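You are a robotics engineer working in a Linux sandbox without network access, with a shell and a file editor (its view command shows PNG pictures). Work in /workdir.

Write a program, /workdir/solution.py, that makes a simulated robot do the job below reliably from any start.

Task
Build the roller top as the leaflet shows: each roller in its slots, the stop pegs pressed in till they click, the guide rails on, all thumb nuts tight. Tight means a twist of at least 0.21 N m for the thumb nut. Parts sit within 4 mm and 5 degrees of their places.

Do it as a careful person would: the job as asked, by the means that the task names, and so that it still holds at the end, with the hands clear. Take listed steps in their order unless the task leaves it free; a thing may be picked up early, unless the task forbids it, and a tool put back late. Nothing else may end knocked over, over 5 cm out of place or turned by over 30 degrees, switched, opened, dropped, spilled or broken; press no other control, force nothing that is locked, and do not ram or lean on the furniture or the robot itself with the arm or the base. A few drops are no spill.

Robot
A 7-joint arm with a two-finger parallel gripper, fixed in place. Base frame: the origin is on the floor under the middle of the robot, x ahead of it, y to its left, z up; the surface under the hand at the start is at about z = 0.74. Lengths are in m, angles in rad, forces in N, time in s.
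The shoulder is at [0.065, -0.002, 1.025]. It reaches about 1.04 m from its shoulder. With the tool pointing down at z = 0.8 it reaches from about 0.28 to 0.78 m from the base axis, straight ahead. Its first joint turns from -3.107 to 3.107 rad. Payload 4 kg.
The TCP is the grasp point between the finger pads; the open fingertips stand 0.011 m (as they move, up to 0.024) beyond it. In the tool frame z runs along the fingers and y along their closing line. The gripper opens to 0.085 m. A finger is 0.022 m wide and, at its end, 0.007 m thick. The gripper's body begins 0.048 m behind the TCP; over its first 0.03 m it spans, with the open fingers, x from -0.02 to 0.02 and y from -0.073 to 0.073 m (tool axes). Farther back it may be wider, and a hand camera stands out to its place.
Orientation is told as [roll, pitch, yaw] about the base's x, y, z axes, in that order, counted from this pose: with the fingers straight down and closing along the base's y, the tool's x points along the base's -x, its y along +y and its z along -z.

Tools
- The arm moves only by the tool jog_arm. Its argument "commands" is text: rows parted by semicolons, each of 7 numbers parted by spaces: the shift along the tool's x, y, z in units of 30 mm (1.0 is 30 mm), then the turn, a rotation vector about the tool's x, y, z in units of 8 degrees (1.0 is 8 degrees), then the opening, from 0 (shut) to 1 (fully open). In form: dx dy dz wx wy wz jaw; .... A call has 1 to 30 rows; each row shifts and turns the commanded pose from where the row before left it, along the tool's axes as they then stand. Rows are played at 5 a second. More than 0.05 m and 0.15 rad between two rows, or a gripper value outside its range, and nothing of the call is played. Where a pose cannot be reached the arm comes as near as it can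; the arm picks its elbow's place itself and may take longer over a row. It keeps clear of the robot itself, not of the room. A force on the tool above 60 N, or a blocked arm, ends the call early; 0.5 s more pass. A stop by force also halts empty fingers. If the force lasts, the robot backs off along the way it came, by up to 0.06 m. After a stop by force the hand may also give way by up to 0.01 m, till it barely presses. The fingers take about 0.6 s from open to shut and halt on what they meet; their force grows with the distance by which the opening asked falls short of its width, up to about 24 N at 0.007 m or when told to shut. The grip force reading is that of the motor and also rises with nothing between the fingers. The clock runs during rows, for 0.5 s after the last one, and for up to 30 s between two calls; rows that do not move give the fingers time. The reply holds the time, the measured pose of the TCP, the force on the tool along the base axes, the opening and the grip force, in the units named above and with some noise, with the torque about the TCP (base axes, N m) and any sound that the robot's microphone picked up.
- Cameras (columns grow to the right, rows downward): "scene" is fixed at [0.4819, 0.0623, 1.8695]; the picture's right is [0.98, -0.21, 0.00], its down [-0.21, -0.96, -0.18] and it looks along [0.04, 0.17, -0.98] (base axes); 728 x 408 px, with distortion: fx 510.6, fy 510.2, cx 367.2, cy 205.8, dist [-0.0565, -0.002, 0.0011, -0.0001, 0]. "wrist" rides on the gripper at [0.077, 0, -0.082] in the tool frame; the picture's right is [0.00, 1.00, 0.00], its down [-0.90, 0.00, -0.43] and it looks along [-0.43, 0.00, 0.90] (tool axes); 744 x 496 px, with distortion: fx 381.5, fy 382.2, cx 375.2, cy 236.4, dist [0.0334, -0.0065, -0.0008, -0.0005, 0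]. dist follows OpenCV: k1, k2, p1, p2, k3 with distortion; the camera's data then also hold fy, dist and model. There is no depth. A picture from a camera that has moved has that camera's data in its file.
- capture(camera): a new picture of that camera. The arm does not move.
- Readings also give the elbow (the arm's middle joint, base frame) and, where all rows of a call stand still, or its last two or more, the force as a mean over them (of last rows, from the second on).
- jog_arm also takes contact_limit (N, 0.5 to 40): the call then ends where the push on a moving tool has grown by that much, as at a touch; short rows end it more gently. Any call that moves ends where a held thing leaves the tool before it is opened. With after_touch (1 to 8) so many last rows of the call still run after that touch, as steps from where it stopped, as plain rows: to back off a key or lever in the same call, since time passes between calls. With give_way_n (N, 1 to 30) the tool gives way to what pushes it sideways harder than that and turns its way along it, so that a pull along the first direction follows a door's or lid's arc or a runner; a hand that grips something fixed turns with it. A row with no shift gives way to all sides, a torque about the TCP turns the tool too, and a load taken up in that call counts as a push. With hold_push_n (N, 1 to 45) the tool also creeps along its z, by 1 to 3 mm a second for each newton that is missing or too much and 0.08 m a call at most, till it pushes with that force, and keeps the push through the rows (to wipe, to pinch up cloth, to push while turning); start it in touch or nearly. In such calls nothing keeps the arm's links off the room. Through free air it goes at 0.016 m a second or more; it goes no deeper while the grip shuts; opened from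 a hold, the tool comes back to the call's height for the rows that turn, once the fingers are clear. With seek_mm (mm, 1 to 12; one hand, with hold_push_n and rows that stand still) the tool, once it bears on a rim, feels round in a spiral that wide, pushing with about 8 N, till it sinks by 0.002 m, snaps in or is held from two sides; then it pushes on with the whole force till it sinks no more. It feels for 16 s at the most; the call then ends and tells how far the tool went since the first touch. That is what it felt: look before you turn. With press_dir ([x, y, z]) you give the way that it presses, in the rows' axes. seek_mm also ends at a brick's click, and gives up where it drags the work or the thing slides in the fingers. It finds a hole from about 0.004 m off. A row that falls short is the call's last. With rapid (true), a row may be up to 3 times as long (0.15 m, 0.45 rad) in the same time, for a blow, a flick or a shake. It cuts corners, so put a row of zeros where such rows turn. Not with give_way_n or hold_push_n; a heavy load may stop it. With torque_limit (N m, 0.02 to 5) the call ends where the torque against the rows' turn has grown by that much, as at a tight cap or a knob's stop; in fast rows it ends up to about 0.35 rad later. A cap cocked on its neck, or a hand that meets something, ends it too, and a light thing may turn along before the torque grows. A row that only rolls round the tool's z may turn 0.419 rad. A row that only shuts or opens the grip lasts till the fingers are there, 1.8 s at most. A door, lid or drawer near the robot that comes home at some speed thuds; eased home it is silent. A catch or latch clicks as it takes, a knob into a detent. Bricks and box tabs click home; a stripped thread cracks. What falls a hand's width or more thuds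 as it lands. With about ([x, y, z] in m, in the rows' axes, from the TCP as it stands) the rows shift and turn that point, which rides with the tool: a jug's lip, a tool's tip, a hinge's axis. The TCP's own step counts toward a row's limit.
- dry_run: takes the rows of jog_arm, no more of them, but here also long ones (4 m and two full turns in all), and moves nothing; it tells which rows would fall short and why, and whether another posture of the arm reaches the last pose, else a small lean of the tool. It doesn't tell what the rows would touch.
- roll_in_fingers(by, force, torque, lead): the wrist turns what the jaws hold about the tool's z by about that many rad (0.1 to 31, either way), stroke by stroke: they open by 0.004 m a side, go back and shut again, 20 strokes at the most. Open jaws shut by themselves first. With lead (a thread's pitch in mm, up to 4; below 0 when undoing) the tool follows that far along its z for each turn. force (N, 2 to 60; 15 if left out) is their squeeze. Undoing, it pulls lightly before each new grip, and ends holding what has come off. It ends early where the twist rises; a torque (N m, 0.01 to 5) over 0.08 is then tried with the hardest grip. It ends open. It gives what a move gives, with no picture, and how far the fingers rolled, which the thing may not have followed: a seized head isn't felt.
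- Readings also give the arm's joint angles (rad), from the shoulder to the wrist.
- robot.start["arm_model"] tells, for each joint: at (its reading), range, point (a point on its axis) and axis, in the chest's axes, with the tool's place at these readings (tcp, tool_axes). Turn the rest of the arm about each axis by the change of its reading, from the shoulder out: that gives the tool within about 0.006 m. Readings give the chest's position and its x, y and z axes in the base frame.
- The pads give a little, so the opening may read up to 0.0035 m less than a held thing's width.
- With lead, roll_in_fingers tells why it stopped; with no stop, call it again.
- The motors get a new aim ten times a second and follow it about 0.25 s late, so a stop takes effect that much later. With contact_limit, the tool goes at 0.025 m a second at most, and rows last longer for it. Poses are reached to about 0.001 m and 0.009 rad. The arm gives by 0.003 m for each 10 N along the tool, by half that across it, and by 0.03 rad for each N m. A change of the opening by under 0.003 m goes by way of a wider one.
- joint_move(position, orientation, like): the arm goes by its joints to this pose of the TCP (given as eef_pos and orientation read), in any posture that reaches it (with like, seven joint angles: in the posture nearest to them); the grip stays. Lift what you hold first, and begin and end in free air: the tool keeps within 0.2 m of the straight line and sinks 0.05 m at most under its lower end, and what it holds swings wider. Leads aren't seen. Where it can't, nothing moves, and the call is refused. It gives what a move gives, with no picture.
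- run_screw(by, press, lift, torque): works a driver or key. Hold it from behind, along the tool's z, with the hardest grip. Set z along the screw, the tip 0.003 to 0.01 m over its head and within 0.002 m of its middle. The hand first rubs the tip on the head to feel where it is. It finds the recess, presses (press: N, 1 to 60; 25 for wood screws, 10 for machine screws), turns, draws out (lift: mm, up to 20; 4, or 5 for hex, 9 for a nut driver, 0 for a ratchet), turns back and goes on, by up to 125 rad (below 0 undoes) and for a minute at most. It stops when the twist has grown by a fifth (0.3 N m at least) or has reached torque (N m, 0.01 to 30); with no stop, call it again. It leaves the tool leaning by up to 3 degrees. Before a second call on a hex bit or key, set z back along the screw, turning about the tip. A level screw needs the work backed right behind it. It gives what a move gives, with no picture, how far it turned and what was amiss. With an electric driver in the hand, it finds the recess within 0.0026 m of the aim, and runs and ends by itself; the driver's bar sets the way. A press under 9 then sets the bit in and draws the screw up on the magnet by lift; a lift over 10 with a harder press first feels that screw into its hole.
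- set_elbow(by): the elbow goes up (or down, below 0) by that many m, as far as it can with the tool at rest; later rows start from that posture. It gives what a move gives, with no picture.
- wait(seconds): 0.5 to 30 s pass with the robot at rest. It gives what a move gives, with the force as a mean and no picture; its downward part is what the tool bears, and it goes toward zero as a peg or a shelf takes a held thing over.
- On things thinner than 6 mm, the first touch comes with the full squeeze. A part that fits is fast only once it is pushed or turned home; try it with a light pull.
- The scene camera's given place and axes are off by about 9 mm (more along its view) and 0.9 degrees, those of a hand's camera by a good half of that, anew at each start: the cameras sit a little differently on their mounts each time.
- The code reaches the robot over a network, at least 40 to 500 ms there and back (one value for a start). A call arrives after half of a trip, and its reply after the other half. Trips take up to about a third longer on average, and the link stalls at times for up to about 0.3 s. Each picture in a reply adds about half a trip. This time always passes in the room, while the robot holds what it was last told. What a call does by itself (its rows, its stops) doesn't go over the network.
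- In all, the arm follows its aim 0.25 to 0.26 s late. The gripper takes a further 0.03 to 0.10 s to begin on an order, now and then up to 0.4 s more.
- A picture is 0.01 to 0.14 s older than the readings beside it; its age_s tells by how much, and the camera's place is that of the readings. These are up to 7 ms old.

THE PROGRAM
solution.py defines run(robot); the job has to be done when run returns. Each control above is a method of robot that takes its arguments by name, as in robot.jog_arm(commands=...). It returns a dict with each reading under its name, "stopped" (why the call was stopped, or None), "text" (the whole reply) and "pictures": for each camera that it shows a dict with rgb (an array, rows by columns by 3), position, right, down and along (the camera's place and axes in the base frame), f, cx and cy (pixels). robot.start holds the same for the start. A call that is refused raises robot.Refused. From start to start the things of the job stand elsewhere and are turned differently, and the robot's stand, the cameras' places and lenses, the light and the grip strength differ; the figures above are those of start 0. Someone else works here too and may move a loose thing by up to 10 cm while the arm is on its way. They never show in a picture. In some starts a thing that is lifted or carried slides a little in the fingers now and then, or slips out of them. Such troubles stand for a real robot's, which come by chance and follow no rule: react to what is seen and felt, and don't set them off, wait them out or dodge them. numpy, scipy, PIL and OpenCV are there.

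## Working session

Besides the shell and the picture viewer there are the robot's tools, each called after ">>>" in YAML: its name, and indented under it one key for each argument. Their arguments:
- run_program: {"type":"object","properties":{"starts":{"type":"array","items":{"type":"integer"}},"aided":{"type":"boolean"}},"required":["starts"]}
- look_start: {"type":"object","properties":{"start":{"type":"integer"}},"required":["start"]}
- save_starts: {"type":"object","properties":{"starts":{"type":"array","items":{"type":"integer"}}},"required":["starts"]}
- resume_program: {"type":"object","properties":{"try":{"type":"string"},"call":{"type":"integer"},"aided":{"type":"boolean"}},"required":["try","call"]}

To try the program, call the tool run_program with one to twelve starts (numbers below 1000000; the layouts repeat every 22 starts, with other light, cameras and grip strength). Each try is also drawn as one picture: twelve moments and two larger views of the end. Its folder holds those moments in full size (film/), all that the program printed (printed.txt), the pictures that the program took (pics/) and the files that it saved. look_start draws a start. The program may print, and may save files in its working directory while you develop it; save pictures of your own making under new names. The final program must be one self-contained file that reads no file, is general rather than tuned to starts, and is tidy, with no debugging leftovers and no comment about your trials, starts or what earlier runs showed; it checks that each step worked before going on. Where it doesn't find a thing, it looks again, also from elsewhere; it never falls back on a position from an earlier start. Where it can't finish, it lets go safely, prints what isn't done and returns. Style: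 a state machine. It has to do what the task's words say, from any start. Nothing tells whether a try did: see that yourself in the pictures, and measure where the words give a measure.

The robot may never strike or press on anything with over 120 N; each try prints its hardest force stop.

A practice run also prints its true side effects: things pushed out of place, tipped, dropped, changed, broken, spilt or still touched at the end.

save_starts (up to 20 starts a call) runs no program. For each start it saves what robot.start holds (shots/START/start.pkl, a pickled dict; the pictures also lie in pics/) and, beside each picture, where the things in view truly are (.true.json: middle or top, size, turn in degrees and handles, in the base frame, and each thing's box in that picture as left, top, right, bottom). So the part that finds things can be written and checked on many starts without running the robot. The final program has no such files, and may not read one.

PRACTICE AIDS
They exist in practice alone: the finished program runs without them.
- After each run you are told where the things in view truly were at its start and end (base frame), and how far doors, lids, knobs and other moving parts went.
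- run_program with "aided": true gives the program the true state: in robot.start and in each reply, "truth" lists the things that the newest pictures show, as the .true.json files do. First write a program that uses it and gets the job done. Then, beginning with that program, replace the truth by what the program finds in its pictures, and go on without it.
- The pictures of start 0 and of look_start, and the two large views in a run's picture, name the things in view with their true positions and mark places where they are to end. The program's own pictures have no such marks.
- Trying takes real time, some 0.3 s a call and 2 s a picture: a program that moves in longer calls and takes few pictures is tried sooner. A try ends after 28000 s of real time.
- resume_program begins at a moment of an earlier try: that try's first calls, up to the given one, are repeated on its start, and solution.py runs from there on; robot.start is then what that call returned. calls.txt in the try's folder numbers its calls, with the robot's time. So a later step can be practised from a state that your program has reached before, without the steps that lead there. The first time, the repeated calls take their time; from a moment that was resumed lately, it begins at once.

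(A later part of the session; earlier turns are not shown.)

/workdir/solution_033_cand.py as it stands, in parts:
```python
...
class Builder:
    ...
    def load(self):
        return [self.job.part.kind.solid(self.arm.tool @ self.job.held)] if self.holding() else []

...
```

>>> run_program:
  starts: [411,412,413,414,415,416,417,418,419,420,421]

```text
start 411: the program ran to its end; ended at 992 s after 409 calls; force stops 0; side effects: none; picture: runs/035_start411/film.png
truly, at the start (base frame, m): roller frame middle [0.562, 0.385, 0.77], turned -34.0 degrees; plain roller middle [0.285, 0.687, 0.76], turned -45.0 degrees; plain roller middle [0.37, 0.603, 0.76], turned -45.0 degrees; plain roller middle [0.773, 0.2, 0.76], turned -61.0 degrees; brake roller middle [0.413, 0.561, 0.76], turned -45.0 degrees; plain roller middle [0.832, 0.095, 0.76], turned -61.0 degrees; plain roller middle [0.327, 0.645, 0.76], turned -45.0 degrees; brake roller middle [0.802, 0.147, 0.76], turned -61.0 degrees; guide rail middle [0.413, 0.227, 0.748], turned -42.0 degrees; guide rail middle [0.485, 0.248, 0.748], turned -42.0 degrees; thumb nut middle [0.27, 0.517, 0.748], turned 168.0 degrees; thumb nut middle [0.121, 0.643, 0.748], turned -25.0 degrees; thumb nut middle [0.332, 0.396, 0.748], turned 120.0 degrees; thumb nut middle [0.339, 0.221, 0.748], turned -121.0 degrees; stop peg middle [0.543, 0.074, 0.765], turned -15.0 degrees; stop peg middle [0.419, 0.157, 0.765], turned -136.0 degrees
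truly, at the end (base frame, m): roller frame middle [0.562, 0.384, 0.77], turned -34.0 degrees; plain roller middle [0.437, 0.469, 0.764], turned -34.0 degrees; plain roller middle [0.509, 0.419, 0.764], turned -34.0 degrees; plain roller middle [0.62, 0.345, 0.764], turned -34.0 degrees; brake roller middle [0.657, 0.321, 0.764], turned -34.0 degrees; plain roller middle [0.473, 0.444, 0.764], turned -34.0 degrees; plain roller middle [0.583, 0.37, 0.764], turned -34.0 degrees; brake roller middle [0.547, 0.395, 0.764], turned -34.0 degrees; guide rail middle [0.522, 0.324, 0.782], turned -34.0 degrees; guide rail middle [0.602, 0.445, 0.782], turned -34.0 degrees; thumb nut middle [0.627, 0.253, 0.798], turned 62.0 degrees; thumb nut middle [0.496, 0.516, 0.798], turned -85.0 degrees; thumb nut middle [0.415, 0.396, 0.798], turned 75.0 degrees; thumb nut middle [0.708, 0.373, 0.798], turned -136.0 degrees; stop peg middle [0.677, 0.273, 0.777], turned -4.0 degrees; stop peg middle [0.708, 0.319, 0.777], turned -139.0 degrees
The roller top is built.

start 412: the program ran to its end; ended at 1053 s after 409 calls; force stops 0; side effects: none; picture: runs/035_start412/film.png
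truly, at the start (base frame, m): roller frame middle [0.611, 0.272, 0.77], turned -52.0 degrees; plain roller middle [0.306, 0.584, 0.76], turned -60.0 degrees; plain roller middle [0.366, 0.481, 0.76], turned -60.0 degrees; plain roller middle [0.754, 0.084, 0.76], turned -49.0 degrees; brake roller middle [0.396, 0.429, 0.76], turned -60.0 degrees; plain roller middle [0.832, -0.007, 0.76], turned -49.0 degrees; plain roller middle [0.336, 0.532, 0.76], turned -60.0 degrees; brake roller middle [0.793, 0.039, 0.76], turned -49.0 degrees; guide rail middle [0.437, 0.102, 0.748], turned -48.0 degrees; guide rail middle [0.51, 0.172, 0.748], turned -41.0 degrees; thumb nut middle [0.146, 0.452, 0.748], turned 146.0 degrees; thumb nut middle [0.218, 0.461, 0.748], turned -91.0 degrees; thumb nut middle [0.358, 0.31, 0.748], turned 41.0 degrees; thumb nut middle [0.255, 0.4, 0.748], turned 19.0 degrees; stop peg middle [0.784, -0.117, 0.765], turned 168.0 degrees; peg block middle [0.668, -0.067, 0.751], turned -45.0 degrees
truly, at the end (base frame, m): roller frame middle [0.611, 0.273, 0.77], turned -52.0 degrees; plain roller middle [0.518, 0.39, 0.764], turned -51.0 degrees; plain roller middle [0.627, 0.253, 0.764], turned -52.0 degrees; plain roller middle [0.654, 0.217, 0.764], turned -52.0 degrees; brake roller middle [0.682, 0.183, 0.764], turned -51.0 degrees; plain roller middle [0.546, 0.357, 0.764], turned -52.0 degrees; plain roller middle [0.572, 0.321, 0.764], turned -52.0 degrees; brake roller middle [0.6, 0.287, 0.764], turned -52.0 degrees; guide rail middle [0.668, 0.317, 0.782], turned -52.0 degrees; guide rail middle [0.555, 0.227, 0.782], turned -52.0 degrees; thumb nut middle [0.634, 0.127, 0.798], turned 25.0 degrees; thumb nut middle [0.588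, 0.418, 0.798], turned -153.0 degrees; thumb nut middle [0.747, 0.217, 0.798], turned -27.0 degrees; thumb nut middle [0.475, 0.328, 0.798], turned -31.0 degrees; stop peg middle [0.731, 0.166, 0.777], turned 125.0 degrees; stop peg middle [0.687, 0.131, 0.777], turned -169.0 degrees
The roller top is built.

start 413: the program ran to its end; ended at 1041 s after 426 calls; force stops 0; side effects: none; picture: runs/035_start413/film.png
truly, at the start (base frame, m): roller frame middle [0.584, 0.302, 0.77], turned -43.0 degrees; plain roller middle [0.358, 0.653, 0.76], turned -71.0 degrees; plain roller middle [0.397, 0.54, 0.76], turned -71.0 degrees; plain roller middle [0.766, 0.152, 0.76], turned -26.0 degrees; brake roller middle [0.416, 0.483, 0.76], turned -71.0 degrees; plain roller middle [0.874, 0.099, 0.76], turned -26.0 degrees; plain roller middle [0.377, 0.597, 0.76], turned -71.0 degrees; brake roller middle [0.82, 0.125, 0.76], turned -26.0 degrees; guide rail middle [0.491, 0.071, 0.748], turned 133.0 degrees; guide rail middle [0.524, 0.193, 0.748], turned -48.0 degrees; thumb nut middle [0.227, 0.384, 0.748], turned 80.0 degrees; thumb nut middle [0.273, 0.352, 0.748], turned -117.0 degrees; thumb nut middle [0.167, 0.622, 0.748], turned 53.0 degrees; thumb nut middle [0.3, 0.427, 0.748], turned 141.0 degrees; stop peg middle [0.379, 0.237, 0.765], turned 37.0 degrees; stop peg middle [0.741, -0.052, 0.765], turned -175.0 degrees
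truly, at the end (base frame, m): roller frame middle [0.584, 0.303, 0.77], turned -43.0 degrees; plain roller middle [0.474, 0.405, 0.764], turned -43.0 degrees; plain roller middle [0.538, 0.344, 0.764], turned -42.0 degrees; plain roller middle [0.505, 0.374, 0.764], turned -43.0 degrees; brake roller middle [0.667, 0.224, 0.764], turned -43.0 degrees; plain roller middle [0.636, 0.256, 0.764], turned -43.0 degrees; plain roller middle [0.602, 0.284, 0.764], turned -43.0 degrees; brake roller middle [0.571, 0.315, 0.764], turned -43.0 degrees; guide rail middle [0.535, 0.25, 0.782], turned 137.0 degrees; guide rail middle [0.634, 0.356, 0.782], turned -43.0 degrees; thumb nut middle [0.441, 0.337, 0.798], turned 3.0 degrees; thumb nut middle [0.727, 0.268, 0.798], turned 166.0 degrees; thumb nut middle [0.539, 0.443, 0.798], turned -44.0 degrees; thumb nut middle [0.628, 0.162, 0.798], turned 48.0 degrees; stop peg middle [0.68, 0.174, 0.777], turned 9.0 degrees; stop peg middle [0.718, 0.215, 0.777], turned -158.0 degrees
PICK: the guide rail did not come up with the hand
The roller top is built.

start 414: the program ran to its end; ended at 965 s after 418 calls; force stops 0; side effects: none; picture: runs/035_start414/film.png
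truly, at the start (base frame, m): roller frame middle [0.591, 0.268, 0.77], turned -45.0 degrees; plain roller middle [0.349, 0.6, 0.76], turned -56.0 degrees; plain roller middle [0.417, 0.5, 0.76], turned -56.0 degrees; plain roller middle [0.764, 0.118, 0.76], turned -49.0 degrees; brake roller middle [0.451, 0.451, 0.76], turned -56.0 degrees; plain roller middle [0.842, 0.027, 0.76], turned -49.0 degrees; plain roller middle [0.383, 0.55, 0.76], turned -56.0 degrees; brake roller middle [0.803, 0.073, 0.76], turned -49.0 degrees; guide rail middle [0.39, 0.165, 0.748], turned 131.0 degrees; guide rail middle [0.445, 0.244, 0.748], turned -45.0 degrees; thumb nut middle [0.244, 0.382, 0.748], turned 49.0 degrees; thumb nut middle [0.231, 0.466, 0.748], turned -178.0 degrees; thumb nut middle [0.2, 0.35, 0.748], turned 120.0 degrees; thumb nut middle [0.181, 0.424, 0.748], turned 1.0 degrees; stop peg middle [0.736, -0.023, 0.765], turned -21.0 degrees; stop peg middle [0.684, -0.161, 0.765], turned -123.0 degrees
truly, at the end (base frame, m): roller frame middle [0.591, 0.268, 0.77], turned -45.0 degrees; plain roller middle [0.484, 0.373, 0.764], turned -45.0 degrees; plain roller middle [0.547, 0.312, 0.764], turned -45.0 degrees; plain roller middle [0.641, 0.218, 0.764], turned -45.0 degrees; brake roller middle [0.673, 0.187, 0.764], turned -45.0 degrees; plain roller middle [0.516, 0.343, 0.764], turned -45.0 degrees; plain roller middle [0.609, 0.25, 0.764], turned -45.0 degrees; brake roller middle [0.578, 0.281, 0.764], turned -45.0 degrees; guide rail middle [0.54, 0.217, 0.782], turned 135.0 degrees; guide rail middle [0.643, 0.319, 0.782], turned -45.0 degrees; thumb nut middle [0.733, 0.229, 0.798], turned -34.0 degrees; thumb nut middle [0.551,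 0.41, 0.798], turned 113.0 degrees; thumb nut middle [0.449, 0.307, 0.798], turned 51.0 degrees; thumb nut middle [0.631, 0.126, 0.798], turned -99.0 degrees; stop peg middle [0.723, 0.176, 0.777], turned -6.0 degrees; stop peg middle [0.684, 0.137, 0.777], turned -93.0 degrees
PICK: the guide rail is not where it was
The roller top is built.

start 415: the program ran to its end; ended at 967 s after 413 calls; force stops 0; side effects: none; picture: runs/035_start415/film.png
truly, at the start (base frame, m): roller frame middle [0.502, 0.4, 0.77], turned 132.0 degrees; plain roller middle [0.176, 0.644, 0.76], turned -45.0 degrees; plain roller middle [0.261, 0.56, 0.76], turned -45.0 degrees; plain roller middle [0.684, 0.206, 0.76], turned -69.0 degrees; brake roller middle [0.303, 0.517, 0.76], turned -45.0 degrees; plain roller middle [0.727, 0.094, 0.76], turned -69.0 degrees; plain roller middle [0.218, 0.602, 0.76], turned -45.0 degrees; brake roller middle [0.705, 0.15, 0.76], turned -69.0 degrees; guide rail middle [0.331, 0.331, 0.748], turned -47.0 degrees; guide rail middle [0.252, 0.235, 0.748], turned 134.0 degrees; thumb nut middle [0.094, 0.564, 0.748], turned -4.0 degrees; thumb nut middle [0.101, 0.467, 0.748], turned 57.0 degrees; thumb nut middle [0.279, 0.304, 0.748], turned -150.0 degrees; thumb nut middle [0.424, 0.154, 0.748], turned 6.0 degrees; stop peg middle [0.496, 0.115, 0.765], turned 123.0 degrees; stop peg middle [0.46, 0.094, 0.765], turned 38.0 degrees
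truly, at the end (base frame, m): roller frame middle [0.502, 0.4, 0.77], turned 132.0 degrees; plain roller middle [0.455, 0.452, 0.764], turned -48.0 degrees; plain roller middle [0.571, 0.32, 0.764], turned -48.0 degrees; plain roller middle [0.542, 0.353, 0.764], turned -48.0 degrees; brake roller middle [0.426, 0.485, 0.764], turned -48.0 degrees; plain roller middle [0.602, 0.287, 0.764], turned -48.0 degrees; plain roller middle [0.484, 0.419, 0.764], turned -48.0 degrees; brake roller middle [0.513, 0.385, 0.764], turned -48.0 degrees; guide rail middle [0.555, 0.448, 0.782], turned -49.0 degrees; guide rail middle [0.447, 0.352, 0.782], turned 132.0 degrees; thumb nut middle [0.471, 0.543, 0.798], turned -84.0 degrees; thumb nut middle [0.641, 0.352, 0.798], turned -66.0 degrees; thumb nut middle [0.533, 0.256, 0.798], turned 125.0 degrees; thumb nut middle [0.363, 0.447, 0.798], turned 3.0 degrees; stop peg middle [0.418, 0.536, 0.777], turned 164.0 degrees; stop peg middle [0.376, 0.499, 0.777], turned 80.0 degrees
The roller top is built.

start 416: the program ran to its end; ended at 1032 s after 398 calls; force stops 0; side effects: none; picture: runs/035_start416/film.png
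truly, at the start (base frame, m): roller frame middle [0.548, 0.352, 0.77], turned -50.0 degrees; plain roller middle [0.272, 0.679, 0.76], turned -44.0 degrees; plain roller middle [0.359, 0.595, 0.76], turned -44.0 degrees; plain roller middle [0.701, 0.185, 0.76], turned -52.0 degrees; brake roller middle [0.402, 0.554, 0.76], turned -44.0 degrees; plain roller middle [0.775, 0.09, 0.76], turned -52.0 degrees; plain roller middle [0.315, 0.637, 0.76], turned -44.0 degrees; brake roller middle [0.738, 0.138, 0.76], turned -52.0 degrees; guide rail middle [0.436, 0.185, 0.748], turned -39.0 degrees; guide rail middle [0.458, 0.256, 0.748], turned -47.0 degrees; thumb nut middle [0.168, 0.383, 0.748], turned -66.0 degrees; thumb nut middle [0.291, 0.399, 0.748], turned -12.0 degrees; thumb nut middle [0.123, 0.49, 0.748], turned 53.0 degrees; thumb nut middle [0.303, 0.492, 0.748], turned 163.0 degrees; stop peg middle [0.867, 0.21, 0.765], turned -87.0 degrees; stop peg middle [0.72, -0.029, 0.765], turned 59.0 degrees
truly, at the end (base frame, m): roller frame middle [0.548, 0.351, 0.77], turned -50.0 degrees; plain roller middle [0.451, 0.467, 0.764], turned -50.0 degrees; plain roller middle [0.507, 0.399, 0.764], turned -50.0 degrees; plain roller middle [0.592, 0.298, 0.764], turned -50.0 degrees; brake roller middle [0.62, 0.263, 0.764], turned -50.0 degrees; plain roller middle [0.479, 0.433, 0.764], turned -50.0 degrees; plain roller middle [0.564, 0.331, 0.764], turned -50.0 degrees; brake roller middle [0.536, 0.365, 0.764], turned -50.0 degrees; guide rail middle [0.491, 0.306, 0.782], turned -50.0 degrees; guide rail middle [0.603, 0.398, 0.782], turned -50.0 degrees; thumb nut middle [0.41, 0.404, 0.798], turned -127.0 degrees; thumb nut middle [0.574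, 0.207, 0.798], turned -87.0 degrees; thumb nut middle [0.522, 0.496, 0.798], turned -8.0 degrees; thumb nut middle [0.685, 0.299, 0.798], turned 101.0 degrees; stop peg middle [0.67, 0.248, 0.777], turned -92.0 degrees; stop peg middle [0.627, 0.212, 0.777], turned 84.0 degrees
The roller top is built.

start 417: the program ran to its end; ended at 981 s after 412 calls; force stops 0; side effects: none; picture: runs/035_start417/film.png
truly, at the start (base frame, m): roller frame middle [0.585, 0.336, 0.77], turned -43.0 degrees; plain roller middle [0.299, 0.636, 0.76], turned -38.0 degrees; plain roller middle [0.393, 0.562, 0.76], turned -38.0 degrees; plain roller middle [0.782, 0.159, 0.76], turned -43.0 degrees; brake roller middle [0.441, 0.526, 0.76], turned -38.0 degrees; plain roller middle [0.87, 0.078, 0.76], turned -43.0 degrees; plain roller middle [0.346, 0.599, 0.76], turned -38.0 degrees; brake roller middle [0.826, 0.119, 0.76], turned -43.0 degrees; guide rail middle [0.411, 0.224, 0.748], turned -45.0 degrees; guide rail middle [0.494, 0.263, 0.748], turned -46.0 degrees; thumb nut middle [0.322, 0.411, 0.748], turned 63.0 degrees; thumb nut middle [0.244, 0.358, 0.748], turned -107.0 degrees; thumb nut middle [0.12, 0.495, 0.748], turned 40.0 degrees; thumb nut middle [0.249, 0.479, 0.748], turned 128.0 degrees; stop peg middle [0.462, 0.226, 0.765], turned -60.0 degrees; stop peg middle [0.693, 0.06, 0.765], turned -145.0 degrees
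truly, at the end (base frame, m): roller frame middle [0.585, 0.336, 0.77], turned -43.0 degrees; plain roller middle [0.476, 0.44, 0.764], turned -43.0 degrees; plain roller middle [0.603, 0.318, 0.764], turned -43.0 degrees; plain roller middle [0.508, 0.409, 0.764], turned -43.0 degrees; brake roller middle [0.668, 0.257, 0.764], turned -43.0 degrees; plain roller middle [0.637, 0.289, 0.764], turned -43.0 degrees; plain roller middle [0.539, 0.378, 0.764], turned -43.0 degrees; brake roller middle [0.572, 0.349, 0.764], turned -43.0 degrees; guide rail middle [0.634, 0.389, 0.782], turned -43.0 degrees; guide rail middle [0.535, 0.284, 0.782], turned -43.0 degrees; thumb nut middle [0.442, 0.371, 0.798], turned 1.0 degrees; thumb nut middle [0.727, 0.301, 0.798], turned 147.0 degrees; thumb nut middle [0.628, 0.195, 0.798], turned -82.0 degrees; thumb nut middle [0.541, 0.476, 0.798], turned 69.0 degrees; stop peg middle [0.681, 0.207, 0.777], turned -73.0 degrees; stop peg middle [0.719, 0.248, 0.777], turned -128.0 degrees
The roller top is built.

start 418: the program ran to its end; ended at 1035 s after 399 calls; force stops 0; side effects: none; picture: runs/035_start418/film.png
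truly, at the start (base frame, m): roller frame middle [0.637, 0.32, 0.77], turned -38.0 degrees; plain roller middle [0.317, 0.574, 0.76], turned -45.0 degrees; plain roller middle [0.402, 0.489, 0.76], turned -45.0 degrees; plain roller middle [0.814, 0.149, 0.76], turned -29.0 degrees; brake roller middle [0.444, 0.447, 0.76], turned -45.0 degrees; plain roller middle [0.919, 0.091, 0.76], turned -29.0 degrees; plain roller middle [0.36, 0.531, 0.76], turned -45.0 degrees; brake roller middle [0.867, 0.12, 0.76], turned -29.0 degrees; guide rail middle [0.506, 0.128, 0.748], turned -43.0 degrees; guide rail middle [0.549, 0.169, 0.748], turned -44.0 degrees; thumb nut middle [0.234, 0.454, 0.748], turned 50.0 degrees; thumb nut middle [0.266, 0.598, 0.748], turned 110.0 degrees; thumb nut middle [0.274, 0.401, 0.748], turned 167.0 degrees; thumb nut middle [0.172, 0.414, 0.748], turned 137.0 degrees; stop peg middle [0.452, 0.107, 0.765], turned 168.0 degrees; stop peg middle [0.78, -0.03, 0.765], turned 2.0 degrees
truly, at the end (base frame, m): roller frame middle [0.637, 0.32, 0.77], turned -38.0 degrees; plain roller middle [0.519, 0.412, 0.764], turned -38.0 degrees; plain roller middle [0.588, 0.357, 0.764], turned -38.0 degrees; plain roller middle [0.554, 0.386, 0.764], turned -38.0 degrees; brake roller middle [0.726, 0.249, 0.764], turned -38.0 degrees; plain roller middle [0.693, 0.277, 0.764], turned -38.0 degrees; plain roller middle [0.657, 0.303, 0.764], turned -38.0 degrees; brake roller middle [0.624, 0.331, 0.764], turned -38.0 degrees; guide rail middle [0.593, 0.262, 0.782], turned -38.0 degrees; guide rail middle [0.682, 0.377, 0.782], turned -38.0 degrees; thumb nut middle [0.581, 0.456, 0.798], turned -20.0 degrees; thumb nut middle [0.693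, 0.184, 0.798], turned 26.0 degrees; thumb nut middle [0.492, 0.341, 0.798], turned 110.0 degrees; thumb nut middle [0.783, 0.298, 0.798], turned 117.0 degrees; stop peg middle [0.779, 0.244, 0.777], turned -155.0 degrees; stop peg middle [0.744, 0.2, 0.777], turned 24.0 degrees
The roller top is built.

start 419: the program ran to its end; ended at 1039 s after 422 calls; force stops 0; side effects: none; picture: runs/035_start419/film.png
truly, at the start (base frame, m): roller frame middle [0.461, -0.448, 0.77], turned -132.0 degrees; plain roller middle [0.77, -0.147, 0.76], turned -133.0 degrees; plain roller middle [0.688, -0.234, 0.76], turned -133.0 degrees; plain roller middle [0.244, -0.595, 0.76], turned -124.0 degrees; brake roller middle [0.647, -0.278, 0.76], turned -133.0 degrees; plain roller middle [0.177, -0.694, 0.76], turned -124.0 degrees; plain roller middle [0.729, -0.191, 0.76], turned -133.0 degrees; brake roller middle [0.21, -0.645, 0.76], turned -124.0 degrees; guide rail middle [0.324, -0.296, 0.748], turned -135.0 degrees; guide rail middle [0.356, -0.345, 0.748], turned -134.0 degrees; thumb nut middle [0.499, -0.176, 0.748], turned 100.0 degrees; thumb nut middle [0.626, -0.07, 0.748], turned -105.0 degrees; thumb nut middle [0.504, -0.053, 0.748], turned -28.0 degrees; thumb nut middle [0.583, -0.17, 0.748], turned 73.0 degrees; stop peg middle [0.147, -0.434, 0.765], turned 43.0 degrees; stop peg middle [0.307, -0.748, 0.765], turned -31.0 degrees
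truly, at the end (base frame, m): roller frame middle [0.461, -0.448, 0.77], turned -132.0 degrees; plain roller middle [0.563, -0.336, 0.764], turned -132.0 degrees; plain roller middle [0.503, -0.401, 0.764], turned -133.0 degrees; plain roller middle [0.444, -0.466, 0.764], turned -132.0 degrees; brake roller middle [0.384, -0.531, 0.764], turned -132.0 degrees; plain roller middle [0.413, -0.499, 0.764], turned -133.0 degrees; plain roller middle [0.533, -0.369, 0.764], turned -132.0 degrees; brake roller middle [0.474, -0.434, 0.764], turned -132.0 degrees; guide rail middle [0.515, -0.497, 0.782], turned -132.0 degrees; guide rail middle [0.408, -0.399, 0.782], turned -132.0 degrees; thumb nut middle [0.321, -0.493, 0.798], turned 26.0 degrees; thumb nut middle [0.428, -0.591, 0.798], turned 158.0 degrees; thumb nut middle [0.494, -0.304, 0.798], turned -96.0 degrees; thumb nut middle [0.601, -0.402, 0.798], turned 32.0 degrees; stop peg middle [0.334, -0.545, 0.777], turned 61.0 degrees; stop peg middle [0.375, -0.583, 0.777], turned -14.0 degrees
PICK: the thumb nut is not where it was
The roller top is built.

start 420: the program ran to its end; ended at 973 s after 423 calls; force stops 0; side effects: none; picture: runs/035_start420/film.png
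truly, at the start (base frame, m): roller frame middle [0.567, 0.22, 0.77], turned -47.0 degrees; plain roller middle [0.264, 0.564, 0.76], turned -43.0 degrees; plain roller middle [0.353, 0.482, 0.76], turned -43.0 degrees; plain roller middle [0.749, 0.099, 0.76], turned -45.0 degrees; brake roller middle [0.397, 0.442, 0.76], turned -43.0 degrees; plain roller middle [0.834, 0.014, 0.76], turned -45.0 degrees; plain roller middle [0.309, 0.523, 0.76], turned -43.0 degrees; brake roller middle [0.792, 0.057, 0.76], turned -45.0 degrees; guide rail middle [0.387, 0.161, 0.748], turned -36.0 degrees; guide rail middle [0.478, 0.153, 0.748], turned -45.0 degrees; thumb nut middle [0.299, 0.349, 0.748], turned 100.0 degrees; thumb nut middle [0.183, 0.428, 0.748], turned 126.0 degrees; thumb nut middle [0.099, 0.372, 0.748], turned 47.0 degrees; thumb nut middle [0.253, 0.38, 0.748], turned 134.0 degrees; stop peg middle [0.757, -0.123, 0.765], turned 140.0 degrees; stop peg middle [0.759, -0.064, 0.765], turned 164.0 degrees
truly, at the end (base frame, m): roller frame middle [0.567, 0.22, 0.77], turned -47.0 degrees; plain roller middle [0.464, 0.33, 0.764], turned -46.0 degrees; plain roller middle [0.525, 0.266, 0.764], turned -46.0 degrees; plain roller middle [0.494, 0.297, 0.764], turned -47.0 degrees; brake roller middle [0.645, 0.138, 0.764], turned -47.0 degrees; plain roller middle [0.614, 0.169, 0.764], turned -47.0 degrees; plain roller middle [0.584, 0.201, 0.764], turned -47.0 degrees; brake roller middle [0.554, 0.232, 0.764], turned -47.0 degrees; guide rail middle [0.62, 0.27, 0.782], turned -47.0 degrees; guide rail middle [0.514, 0.17, 0.782], turned -47.0 degrees; thumb nut middle [0.532, 0.363, 0.798], turned 59.0 degrees; thumb nut middle [0.708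, 0.177, 0.798], turned 41.0 degrees; thumb nut middle [0.427, 0.263, 0.798], turned -38.0 degrees; thumb nut middle [0.603, 0.077, 0.798], turned 35.0 degrees; stop peg middle [0.696, 0.125, 0.777], turned 169.0 degrees; stop peg middle [0.655, 0.086, 0.777], turned 177.0 degrees
The roller top is built.

start 421: the program ran to its end; ended at 1022 s after 402 calls; force stops 0; side effects: none; picture: runs/035_start421/film.png
truly, at the start (base frame, m): roller frame middle [0.547, 0.298, 0.77], turned -46.0 degrees; plain roller middle [0.245, 0.594, 0.76], turned -26.0 degrees; plain roller middle [0.353, 0.541, 0.76], turned -26.0 degrees; plain roller middle [0.771, 0.139, 0.76], turned -47.0 degrees; brake roller middle [0.407, 0.515, 0.76], turned -26.0 degrees; plain roller middle [0.853, 0.051, 0.76], turned -47.0 degrees; plain roller middle [0.299, 0.567, 0.76], turned -26.0 degrees; brake roller middle [0.812, 0.095, 0.76], turned -47.0 degrees; guide rail middle [0.457, 0.039, 0.748], turned -44.0 degrees; guide rail middle [0.333, 0.274, 0.748], turned 140.0 degrees; thumb nut middle [0.319, 0.37, 0.748], turned -62.0 degrees; thumb nut middle [0.172, 0.487, 0.748], turned -19.0 degrees; thumb nut middle [0.133, 0.435, 0.748], turned -38.0 degrees; thumb nut middle [0.221, 0.461, 0.748], turned -147.0 degrees; stop peg middle [0.464, 0.128, 0.765], turned -44.0 degrees; stop peg middle [0.649, 0.103, 0.765], turned -130.0 degrees
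truly, at the end (base frame, m): roller frame middle [0.547, 0.298, 0.77], turned -46.0 degrees; plain roller middle [0.442, 0.405, 0.764], turned -46.0 degrees; plain roller middle [0.565, 0.279, 0.764], turned -46.0 degrees; plain roller middle [0.473, 0.374, 0.764], turned -46.0 degrees; brake roller middle [0.626, 0.216, 0.764], turned -46.0 degrees; plain roller middle [0.596, 0.248, 0.764], turned -46.0 degrees; plain roller middle [0.503, 0.342, 0.764], turned -46.0 degrees; brake roller middle [0.533, 0.31, 0.764], turned -46.0 degrees; guide rail middle [0.495, 0.247, 0.782], turned -46.0 degrees; guide rail middle [0.598, 0.348, 0.782], turned 134.0 degrees; thumb nut middle [0.584, 0.155, 0.798], turned -152.0 degrees; thumb nut middle [0.688, 0.257, 0.798], turned -123.0 degrees; thumb nut middle [0.405, 0.339, 0.798], turned -151.0 degrees; thumb nut middle [0.509, 0.44, 0.798], turned 152.0 degrees; stop peg middle [0.637, 0.165, 0.777], turned -45.0 degrees; stop peg middle [0.677, 0.204, 0.777], turned -116.0 degrees
The roller top is built.
```

```bash
cd /workdir && head -3 runs/035_start413/calls.txt | cut -c1-300; ls runs/035_start413/pics | head -6; ls runs/035_start413/pics | wc -l; awk '{print}' runs/035_start413/calls.txt | cut -c1-160 | sed -n '185,260p'
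```

```text
1 6.7 s jog_arm
2 7.8 s jog_arm
3 8.0 s capture
000_scene.json
000_scene.png
000_wrist.json
000_wrist.png
004_wrist.json
004_wrist.png
142
185 343.5 s jog_arm
186 344.7 s jog_arm
187 346.0 s jog_arm
188 348.7 s jog_arm
189 349.0 s capture
190 352.0 s jog_arm
191 352.2 s capture
192 357.3 s jog_arm
193 357.5 s capture
194 359.5 s jog_arm
195 359.7 s capture
196 360.9 s jog_arm
197 363.1 s jog_arm
198 364.2 s jog_arm
199 366.9 s jog_arm
200 368.0 s jog_arm
201 369.3 s jog_arm
202 372.1 s jog_arm
203 372.2 s capture
204 376.3 s jog_arm
205 376.5 s capture
206 380.5 s jog_arm
207 380.7 s capture
208 390.0 s jog_arm
209 390.3 s capture
210 392.2 s jog_arm
211 392.4 s capture
212 393.7 s jog_arm
213 395.8 s jog_arm
214 397.1 s jog_arm
215 399.4 s jog_arm
216 402.8 s jog_arm
217 403.0 s capture
218 404.7 s jog_arm
219 405.6 s jog_arm
220 406.8 s jog_arm
221 410.3 s jog_arm
222 411.4 s jog_arm
223 412.7 s jog_arm
224 416.7 s jog_arm
225 416.9 s capture
226 418.9 s jog_arm
227 419.1 s capture
228 420.4 s jog_arm
229 422.5 s jog_arm
230 423.6 s jog_arm
231 425.9 s jog_arm
232 429.6 s jog_arm
233 429.8 s capture
234 431.5 s jog_arm
235 432.4 s jog_arm
236 433.5 s jog_arm
237 434.6 s jog_arm
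238 435.8 s jog_arm
239 439.1 s jog_arm
240 440.2 s jog_arm
241 441.5 s jog_arm
242 445.6 s jog_arm
243 445.8 s capture
244 448.9 s jog_arm
245 449.1 s capture
246 455.5 s jog_arm
247 455.7 s capture
248 457.6 s jog_arm
249 457.8 s capture
250 460.1 s jog_arm
251 461.4 s jog_arm
252 463.8 s jog_arm
253 468.3 s jog_arm
254 468.5 s capture
255 470.1 s jog_arm
256 471.0 s jog_arm
257 472.1 s jog_arm
258 473.2 s jog_arm
259 474.4 s jog_arm
260 476.0 s jog_arm
```

```bash
cd /workdir && sed -n 1,75p solution.py
```

```text
"""Builds the roller top: brake rollers, plain rollers, stop pegs, guide rails, thumb nuts.

The scene camera tells roughly where the work lies. Everything else is measured with the wrist
camera, by fitting edge models of the parts to its pictures, and checked by touch.
Lengths are in m, angles in rad, forces in N. Poses are 4 x 4 matrices in the base frame.
"""
import contextlib
import copy
import enum
import functools
import itertools
from dataclasses import dataclass

import cv2
import numpy as np
from scipy.spatial.transform import Rotation

# The frame, from its middle on the table: x toward the peg holes, z up.
FRAME_HALF = 0.175
WALL_IN, WALL_OUT, WALL_TOP = 0.0645, 0.0805, 0.034
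SLOT_X = -0.150 + 0.044 * np.arange(7)
SLOT_HALF, SLOT_MOUTH, SLOT_FLOOR = 0.0046, 0.0068, 0.020
PLATE_TOP = 0.007
BAR_X, BAR_TOP = 0.1408, 0.026
HOLE_X, HOLE_Y, HOLE_R, PEG_SEAT_Z = 0.158, 0.028, 0.0053, 0.037
STUD_X, STUD_Y, STUD_R, STUD_TOP = 0.128, 0.0725, 0.0029, 0.0608

# The parts, each from its middle. Rollers and rails lie along x, pegs and nuts stand along z.
ROLLER_R, ROLLER_BODY, ROLLER_CAP, ROLLER_PIN_R = 0.014, 0.059, 0.062, 0.004
PEG_R, PEG_HALF, PEG_BODY, PEG_PIN_R = 0.00975, 0.025, (-0.0102, 0.0238), 0.0045
RAIL_R, RAIL_HALF, RAIL_HOLE_R = 0.008, 0.170, 0.0036
NUT_R, NUT_HALF, NUT_BODY, NUT_CAP_R, NUT_CAP_Z = 0.0139, 0.0085, (-0.004, 0.0073), 0.0127, 0.0088
NUT_HUB_R, NUT_HUB_Z, NUT_HOLE_R = 0.0095, -0.0083, 0.003

TABLE_Z = 0.74
CARRY_Z = TABLE_Z + 0.078       # nothing that is carried hangs lower
RACK_Z, ROLLER_Z = 0.020, SLOT_FLOOR + ROLLER_PIN_R
BRAKE_SLOTS = (3, 6)

# The hand and the arm.
TIP = 0.0237
PAD_HALF = 0.011
FULL_OPENING = 0.085
SHOULDER = np.array([0.06, 0.0, 1.025])
UPPER_ARM, FOREARM, WRIST_BACK = 0.4208, 0.3145, 0.3095
NEAREST, REACH, MOST_TWIST, MOST_BEND = 0.26, 0.726, 2.6, 1.95
STEEP, MOST_TILT = 0.8, 1.2
CAMERA_LEAN = 0.445

X, Y, Z = np.eye(3)
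FLIP = np.diag([1.0, -1.0, -1.0])
HEADINGS = np.linspace(0, 2 * np.pi, 24, endpoint=False)


# ---------------------------------------------------------------------------------- geometry

def wrap(angle):
    return (angle + np.pi) % (2 * np.pi) - np.pi


def unit(v):
    return v / (np.linalg.norm(v, axis=-1, keepdims=True) + 1e-12)


def ramp(value, low, high):
    return np.clip((value - low) / (high - low), 0, 1)


def turn(vector):
    return Rotation.from_rotvec(vector).as_matrix()


def turn_of(matrix):
    return Rotation.from_matrix(matrix).as_rotvec()
```

```bash
cd /workdir && cat > dev/t30.py <<'EOF'
import glob, json, sys, cv2, numpy as np
def sheet(files, name, cols=4, size=(480,320)):
    ims=[]
    for f in files:
        im=cv2.resize(cv2.imread(f),size,interpolation=cv2.INTER_AREA)
        cv2.putText(im,f.split('/')[1][-3:]+' '+f.split('/')[-1][:3],(4,18),0,0.6,(255,0,255),2); ims.append(im)
    while len(ims)%cols: ims.append(ims[0]*0)
    cv2.imwrite(name,np.vstack([np.hstack(ims[i:i+cols]) for i in range(0,len(ims),cols)]))
def caps(run):
    calls=[l.split() for l in open(f'runs/{run}/calls.txt')]
    c=[(int(x[0]),float(x[1])) for x in calls if x[-1]=='capture']
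    fs=sorted(glob.glob(f'runs/{run}/pics/*_wrist.png'))[1:]
    return list(zip(c,fs))
if __name__=='__main__':
    run,t0,t1=sys.argv[1],float(sys.argv[2]),float(sys.argv[3])
    sel=[(c,f) for c,f in caps(run) if t0<=c[1]<=t1]
    for c,f in sel: print(c,f,np.round(json.load(open(f[:-3]+'json'))['position'],3))
    sheet([f for c,f in sel],sys.argv[4])
EOF
python3 dev/t30.py 035_start413 355 404 /tmp/s413.png; python3 - <<'EOF'
import sys; sys.path.insert(0,'/workdir/dev')
import os; os.chdir('/workdir')
from t30 import *
for run in ('035_start414','035_start419'):
    print(run)
    for c,f in caps(run)[36:]: print(' ',c,f[-13:-10],np.round(json.load(open(f[:-3]+'json'))['position'],3))
EOF
```

```text
(193, 357.5) runs/035_start413/pics/228_wrist.png [0.614 0.096 0.931]
(195, 359.7) runs/035_start413/pics/230_wrist.png [0.613 0.096 0.882]
(203, 372.2) runs/035_start413/pics/239_wrist.png [0.578 0.11  1.064]
(205, 376.5) runs/035_start413/pics/241_wrist.png [0.618 0.231 1.064]
(207, 380.7) runs/035_start413/pics/243_wrist.png [0.502 0.293 1.064]
(209, 390.3) runs/035_start413/pics/246_wrist.png [0.614 0.096 0.931]
(211, 392.4) runs/035_start413/pics/248_wrist.png [0.614 0.096 0.882]
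(217, 403.0) runs/035_start413/pics/254_wrist.png [0.708 0.238 0.93 ]
035_start414
  (134, 237.8) 162 [0.6   0.366 0.924]
  (145, 252.6) 174 [0.559 0.349 1.018]
  (147, 255.5) 176 [0.685 0.221 1.017]
  (149, 259.8) 178 [ 0.81  -0.023  0.951]
  (151, 261.5) 180 [ 0.812 -0.023  0.901]
  (156, 270.2) 186 [0.759 0.188 0.946]
  (167, 289.4) 198 [ 0.758 -0.179  0.95 ]
  (169, 291.1) 200 [ 0.758 -0.18   0.901]
  (174, 300.5) 206 [0.721 0.146 0.95 ]
  (184, 317.7) 217 [0.688 0.221 1.019]
  (186, 320.6) 219 [0.56  0.347 1.018]
  (188, 325.5) 221 [0.476 0.065 0.933]
  (190, 327.3) 223 [0.475 0.065 0.885]
  (194, 332.0) 227 [0.465 0.089 1.043]
  (196, 335.9) 230 [0.492 0.217 1.041]
  (198, 339.8) 232 [0.373 0.271 1.042]
  (200, 345.5) 234 [0.417 0.183 1.006]
  (202, 349.4) 236 [0.509 0.117 1.005]
  (204, 353.3) 238 [0.46  0.015 1.004]
  (206, 359.6) 241 [0.538 0.15  0.934]
  (208, 361.4) 243 [0.538 0.15  0.886]
  (213, 369.6) 248 [0.711 0.201 0.929]
  (221, 382.2) 257 [ 0.515 -0.003  0.93 ]
  (223, 384.0) 259 [ 0.515 -0.003  0.883]
  (228, 392.8) 264 [0.659 0.15  0.93 ]
  (238, 410.1) 275 [0.685 0.221 1.017]
  (240, 413.0) 277 [0.558 0.347 1.016]
  (242, 419.3) 279 [0.303 0.447 0.93 ]
  (244, 421.1) 281 [0.305 0.446 0.882]
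  (249, 430.6) 287 [0.576 0.384 0.927]
  (285, 556.3) 327 [0.254 0.443 0.928]
  (287, 558.0) 329 [0.255 0.443 0.88 ]
  (293, 570.4) 336 [0.657 0.1   0.922]
  (329, 691.8) 375 [0.32  0.382 0.929]
  (331, 693.6) 377 [0.321 0.382 0.881]
  (336, 704.7) 383 [0.76  0.201 0.927]
  (371, 834.5) 421 [0.271 0.325 0.929]
  (373, 836.2) 423 [0.274 0.33  0.881]
  (379, 847.2) 429 [0.474 0.28  0.927]
  (415, 960.3) 467 [0.559 0.348 1.018]
  (417, 963.2) 469 [0.685 0.221 1.019]
035_start419
  (143, 267.1) 173 [ 0.379 -0.586  0.969]
  (153, 287.5) 185 [ 0.167 -0.509  0.951]
  (155, 289.6) 187 [ 0.166 -0.508  0.902]
  (160, 298.9) 193 [ 0.355 -0.576  0.95 ]
  (170, 318.1) 204 [ 0.424 -0.54   1.017]
  (172, 321.4) 206 [ 0.548 -0.408  1.017]
  (174, 326.9) 208 [ 0.232 -0.389  0.928]
  (176, 329.0) 210 [ 0.23  -0.388  0.881]
  (182, 340.1) 217 [ 0.399 -0.57   0.928]
  (190, 355.0) 226 [ 0.263 -0.44   0.929]
  (192, 357.2) 228 [ 0.263 -0.439  0.881]
  (198, 367.4) 234 [ 0.344 -0.52   0.929]
  (206, 381.9) 243 [ 0.423 -0.54   1.018]
  (208, 385.1) 245 [ 0.545 -0.407  1.019]
  (210, 391.3) 248 [ 0.647 -0.144  0.93 ]
  (212, 393.4) 250 [ 0.644 -0.144  0.879]
  (218, 406.6) 256 [ 0.402 -0.617  0.926]
  (257, 550.8) 301 [ 0.62  -0.101  0.927]
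  (259, 552.9) 303 [ 0.62  -0.103  0.878]
  (268, 569.0) 312 [ 0.626 -0.375  0.926]
  (311, 718.5) 359 [ 0.501 -0.252  0.928]
  (313, 720.6) 362 [ 0.499 -0.252  0.881]
  (318, 728.3) 367 [ 0.479 -0.274  1.043]
  (320, 732.6) 369 [ 0.594 -0.213  1.042]
  (322, 736.9) 371 [ 0.553 -0.09   1.042]
  (325, 743.4) 374 [ 0.488 -0.133  0.932]
  (327, 747.6) 376 [ 0.511 -0.264  0.932]
  (329, 751.9) 378 [ 0.385 -0.308  0.932]
  (331, 758.6) 381 [ 0.413 -0.288  0.928]
  (333, 760.8) 383 [ 0.414 -0.288  0.88 ]
  (338, 771.2) 388 [ 0.297 -0.52   0.927]
  (375, 897.1) 428 [0.524 0.023 0.929]
  (377, 899.2) 430 [0.523 0.024 0.881]
  (383, 911.9) 436 [ 0.519 -0.277  0.927]
  (419, 1033.2) 474 [ 0.547 -0.407  1.017]
  (421, 1036.5) 476 [ 0.425 -0.541  1.018]
```

View /tmp/s413.png

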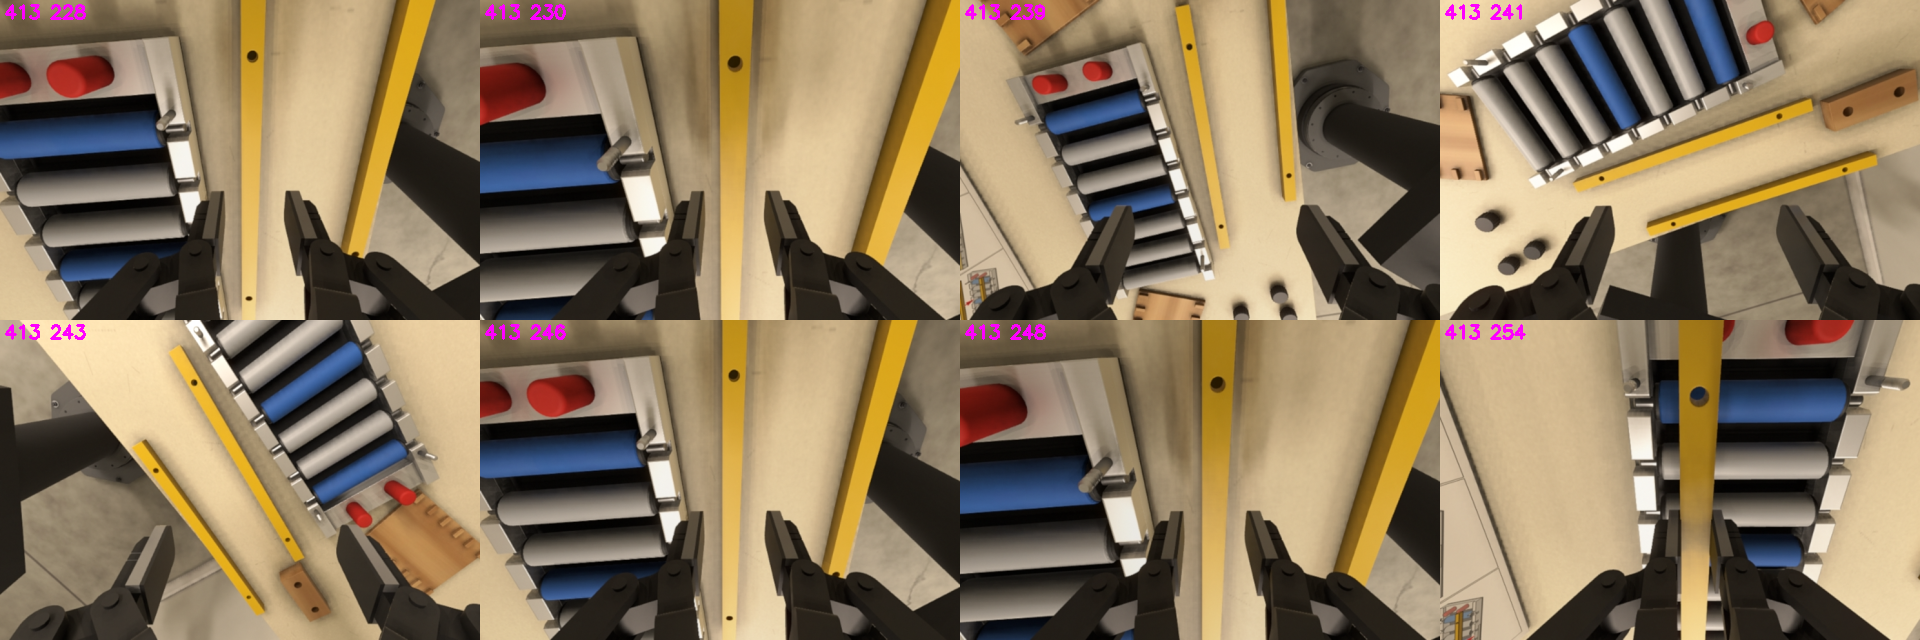

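```bash
cd /workdir && python3 - <<'EOF'
import sys; sys.path.insert(0,'/workdir/dev')
from t30 import *
fs=[f'runs/035_start414/pics/{n}_wrist.png' for n in (221,223,227,241)]+[f'runs/035_start419/pics/{n}_wrist.png' for n in (359,362,369,381)]
sheet(fs,'/tmp/s414.png')
# leaflet crops from the far overview of each of the 22 tries
ims=[]
for d in sorted(glob.glob('runs/034_*')+glob.glob('runs/035_*')):
    run=d.split('/')[1]
    best=None
    for c,f in caps(run)[:14]:
        j=json.load(open(f[:-3]+'json'))
        if best is None or j['along'][2]>best[0]: best=(j['along'][2],f)
    ims.append(best[1])
print(ims)
sheet(ims[:12],'/tmp/leaf_a.png',cols=3,size=(660,440)); sheet(ims[12:],'/tmp/leaf_b.png',cols=3,size=(660,440))
EOF
```

```text
['runs/034_start400/pics/034_wrist.png', 'runs/034_start401/pics/008_wrist.png', 'runs/034_start402/pics/008_wrist.png', 'runs/034_start403/pics/010_wrist.png', 'runs/034_start404/pics/009_wrist.png', 'runs/034_start405/pics/009_wrist.png', 'runs/034_start406/pics/008_wrist.png', 'runs/034_start407/pics/052_wrist.png', 'runs/034_start408/pics/037_wrist.png', 'runs/034_start409/pics/008_wrist.png', 'runs/034_start410/pics/035_wrist.png', 'runs/035_start411/pics/009_wrist.png', 'runs/035_start412/pics/052_wrist.png', 'runs/035_start413/pics/009_wrist.png', 'runs/035_start414/pics/008_wrist.png', 'runs/035_start415/pics/040_wrist.png', 'runs/035_start416/pics/009_wrist.png', 'runs/035_start417/pics/009_wrist.png', 'runs/035_start418/pics/047_wrist.png', 'runs/035_start419/pics/038_wrist.png', 'runs/035_start420/pics/009_wrist.png', 'runs/035_start421/pics/052_wrist.png']
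```

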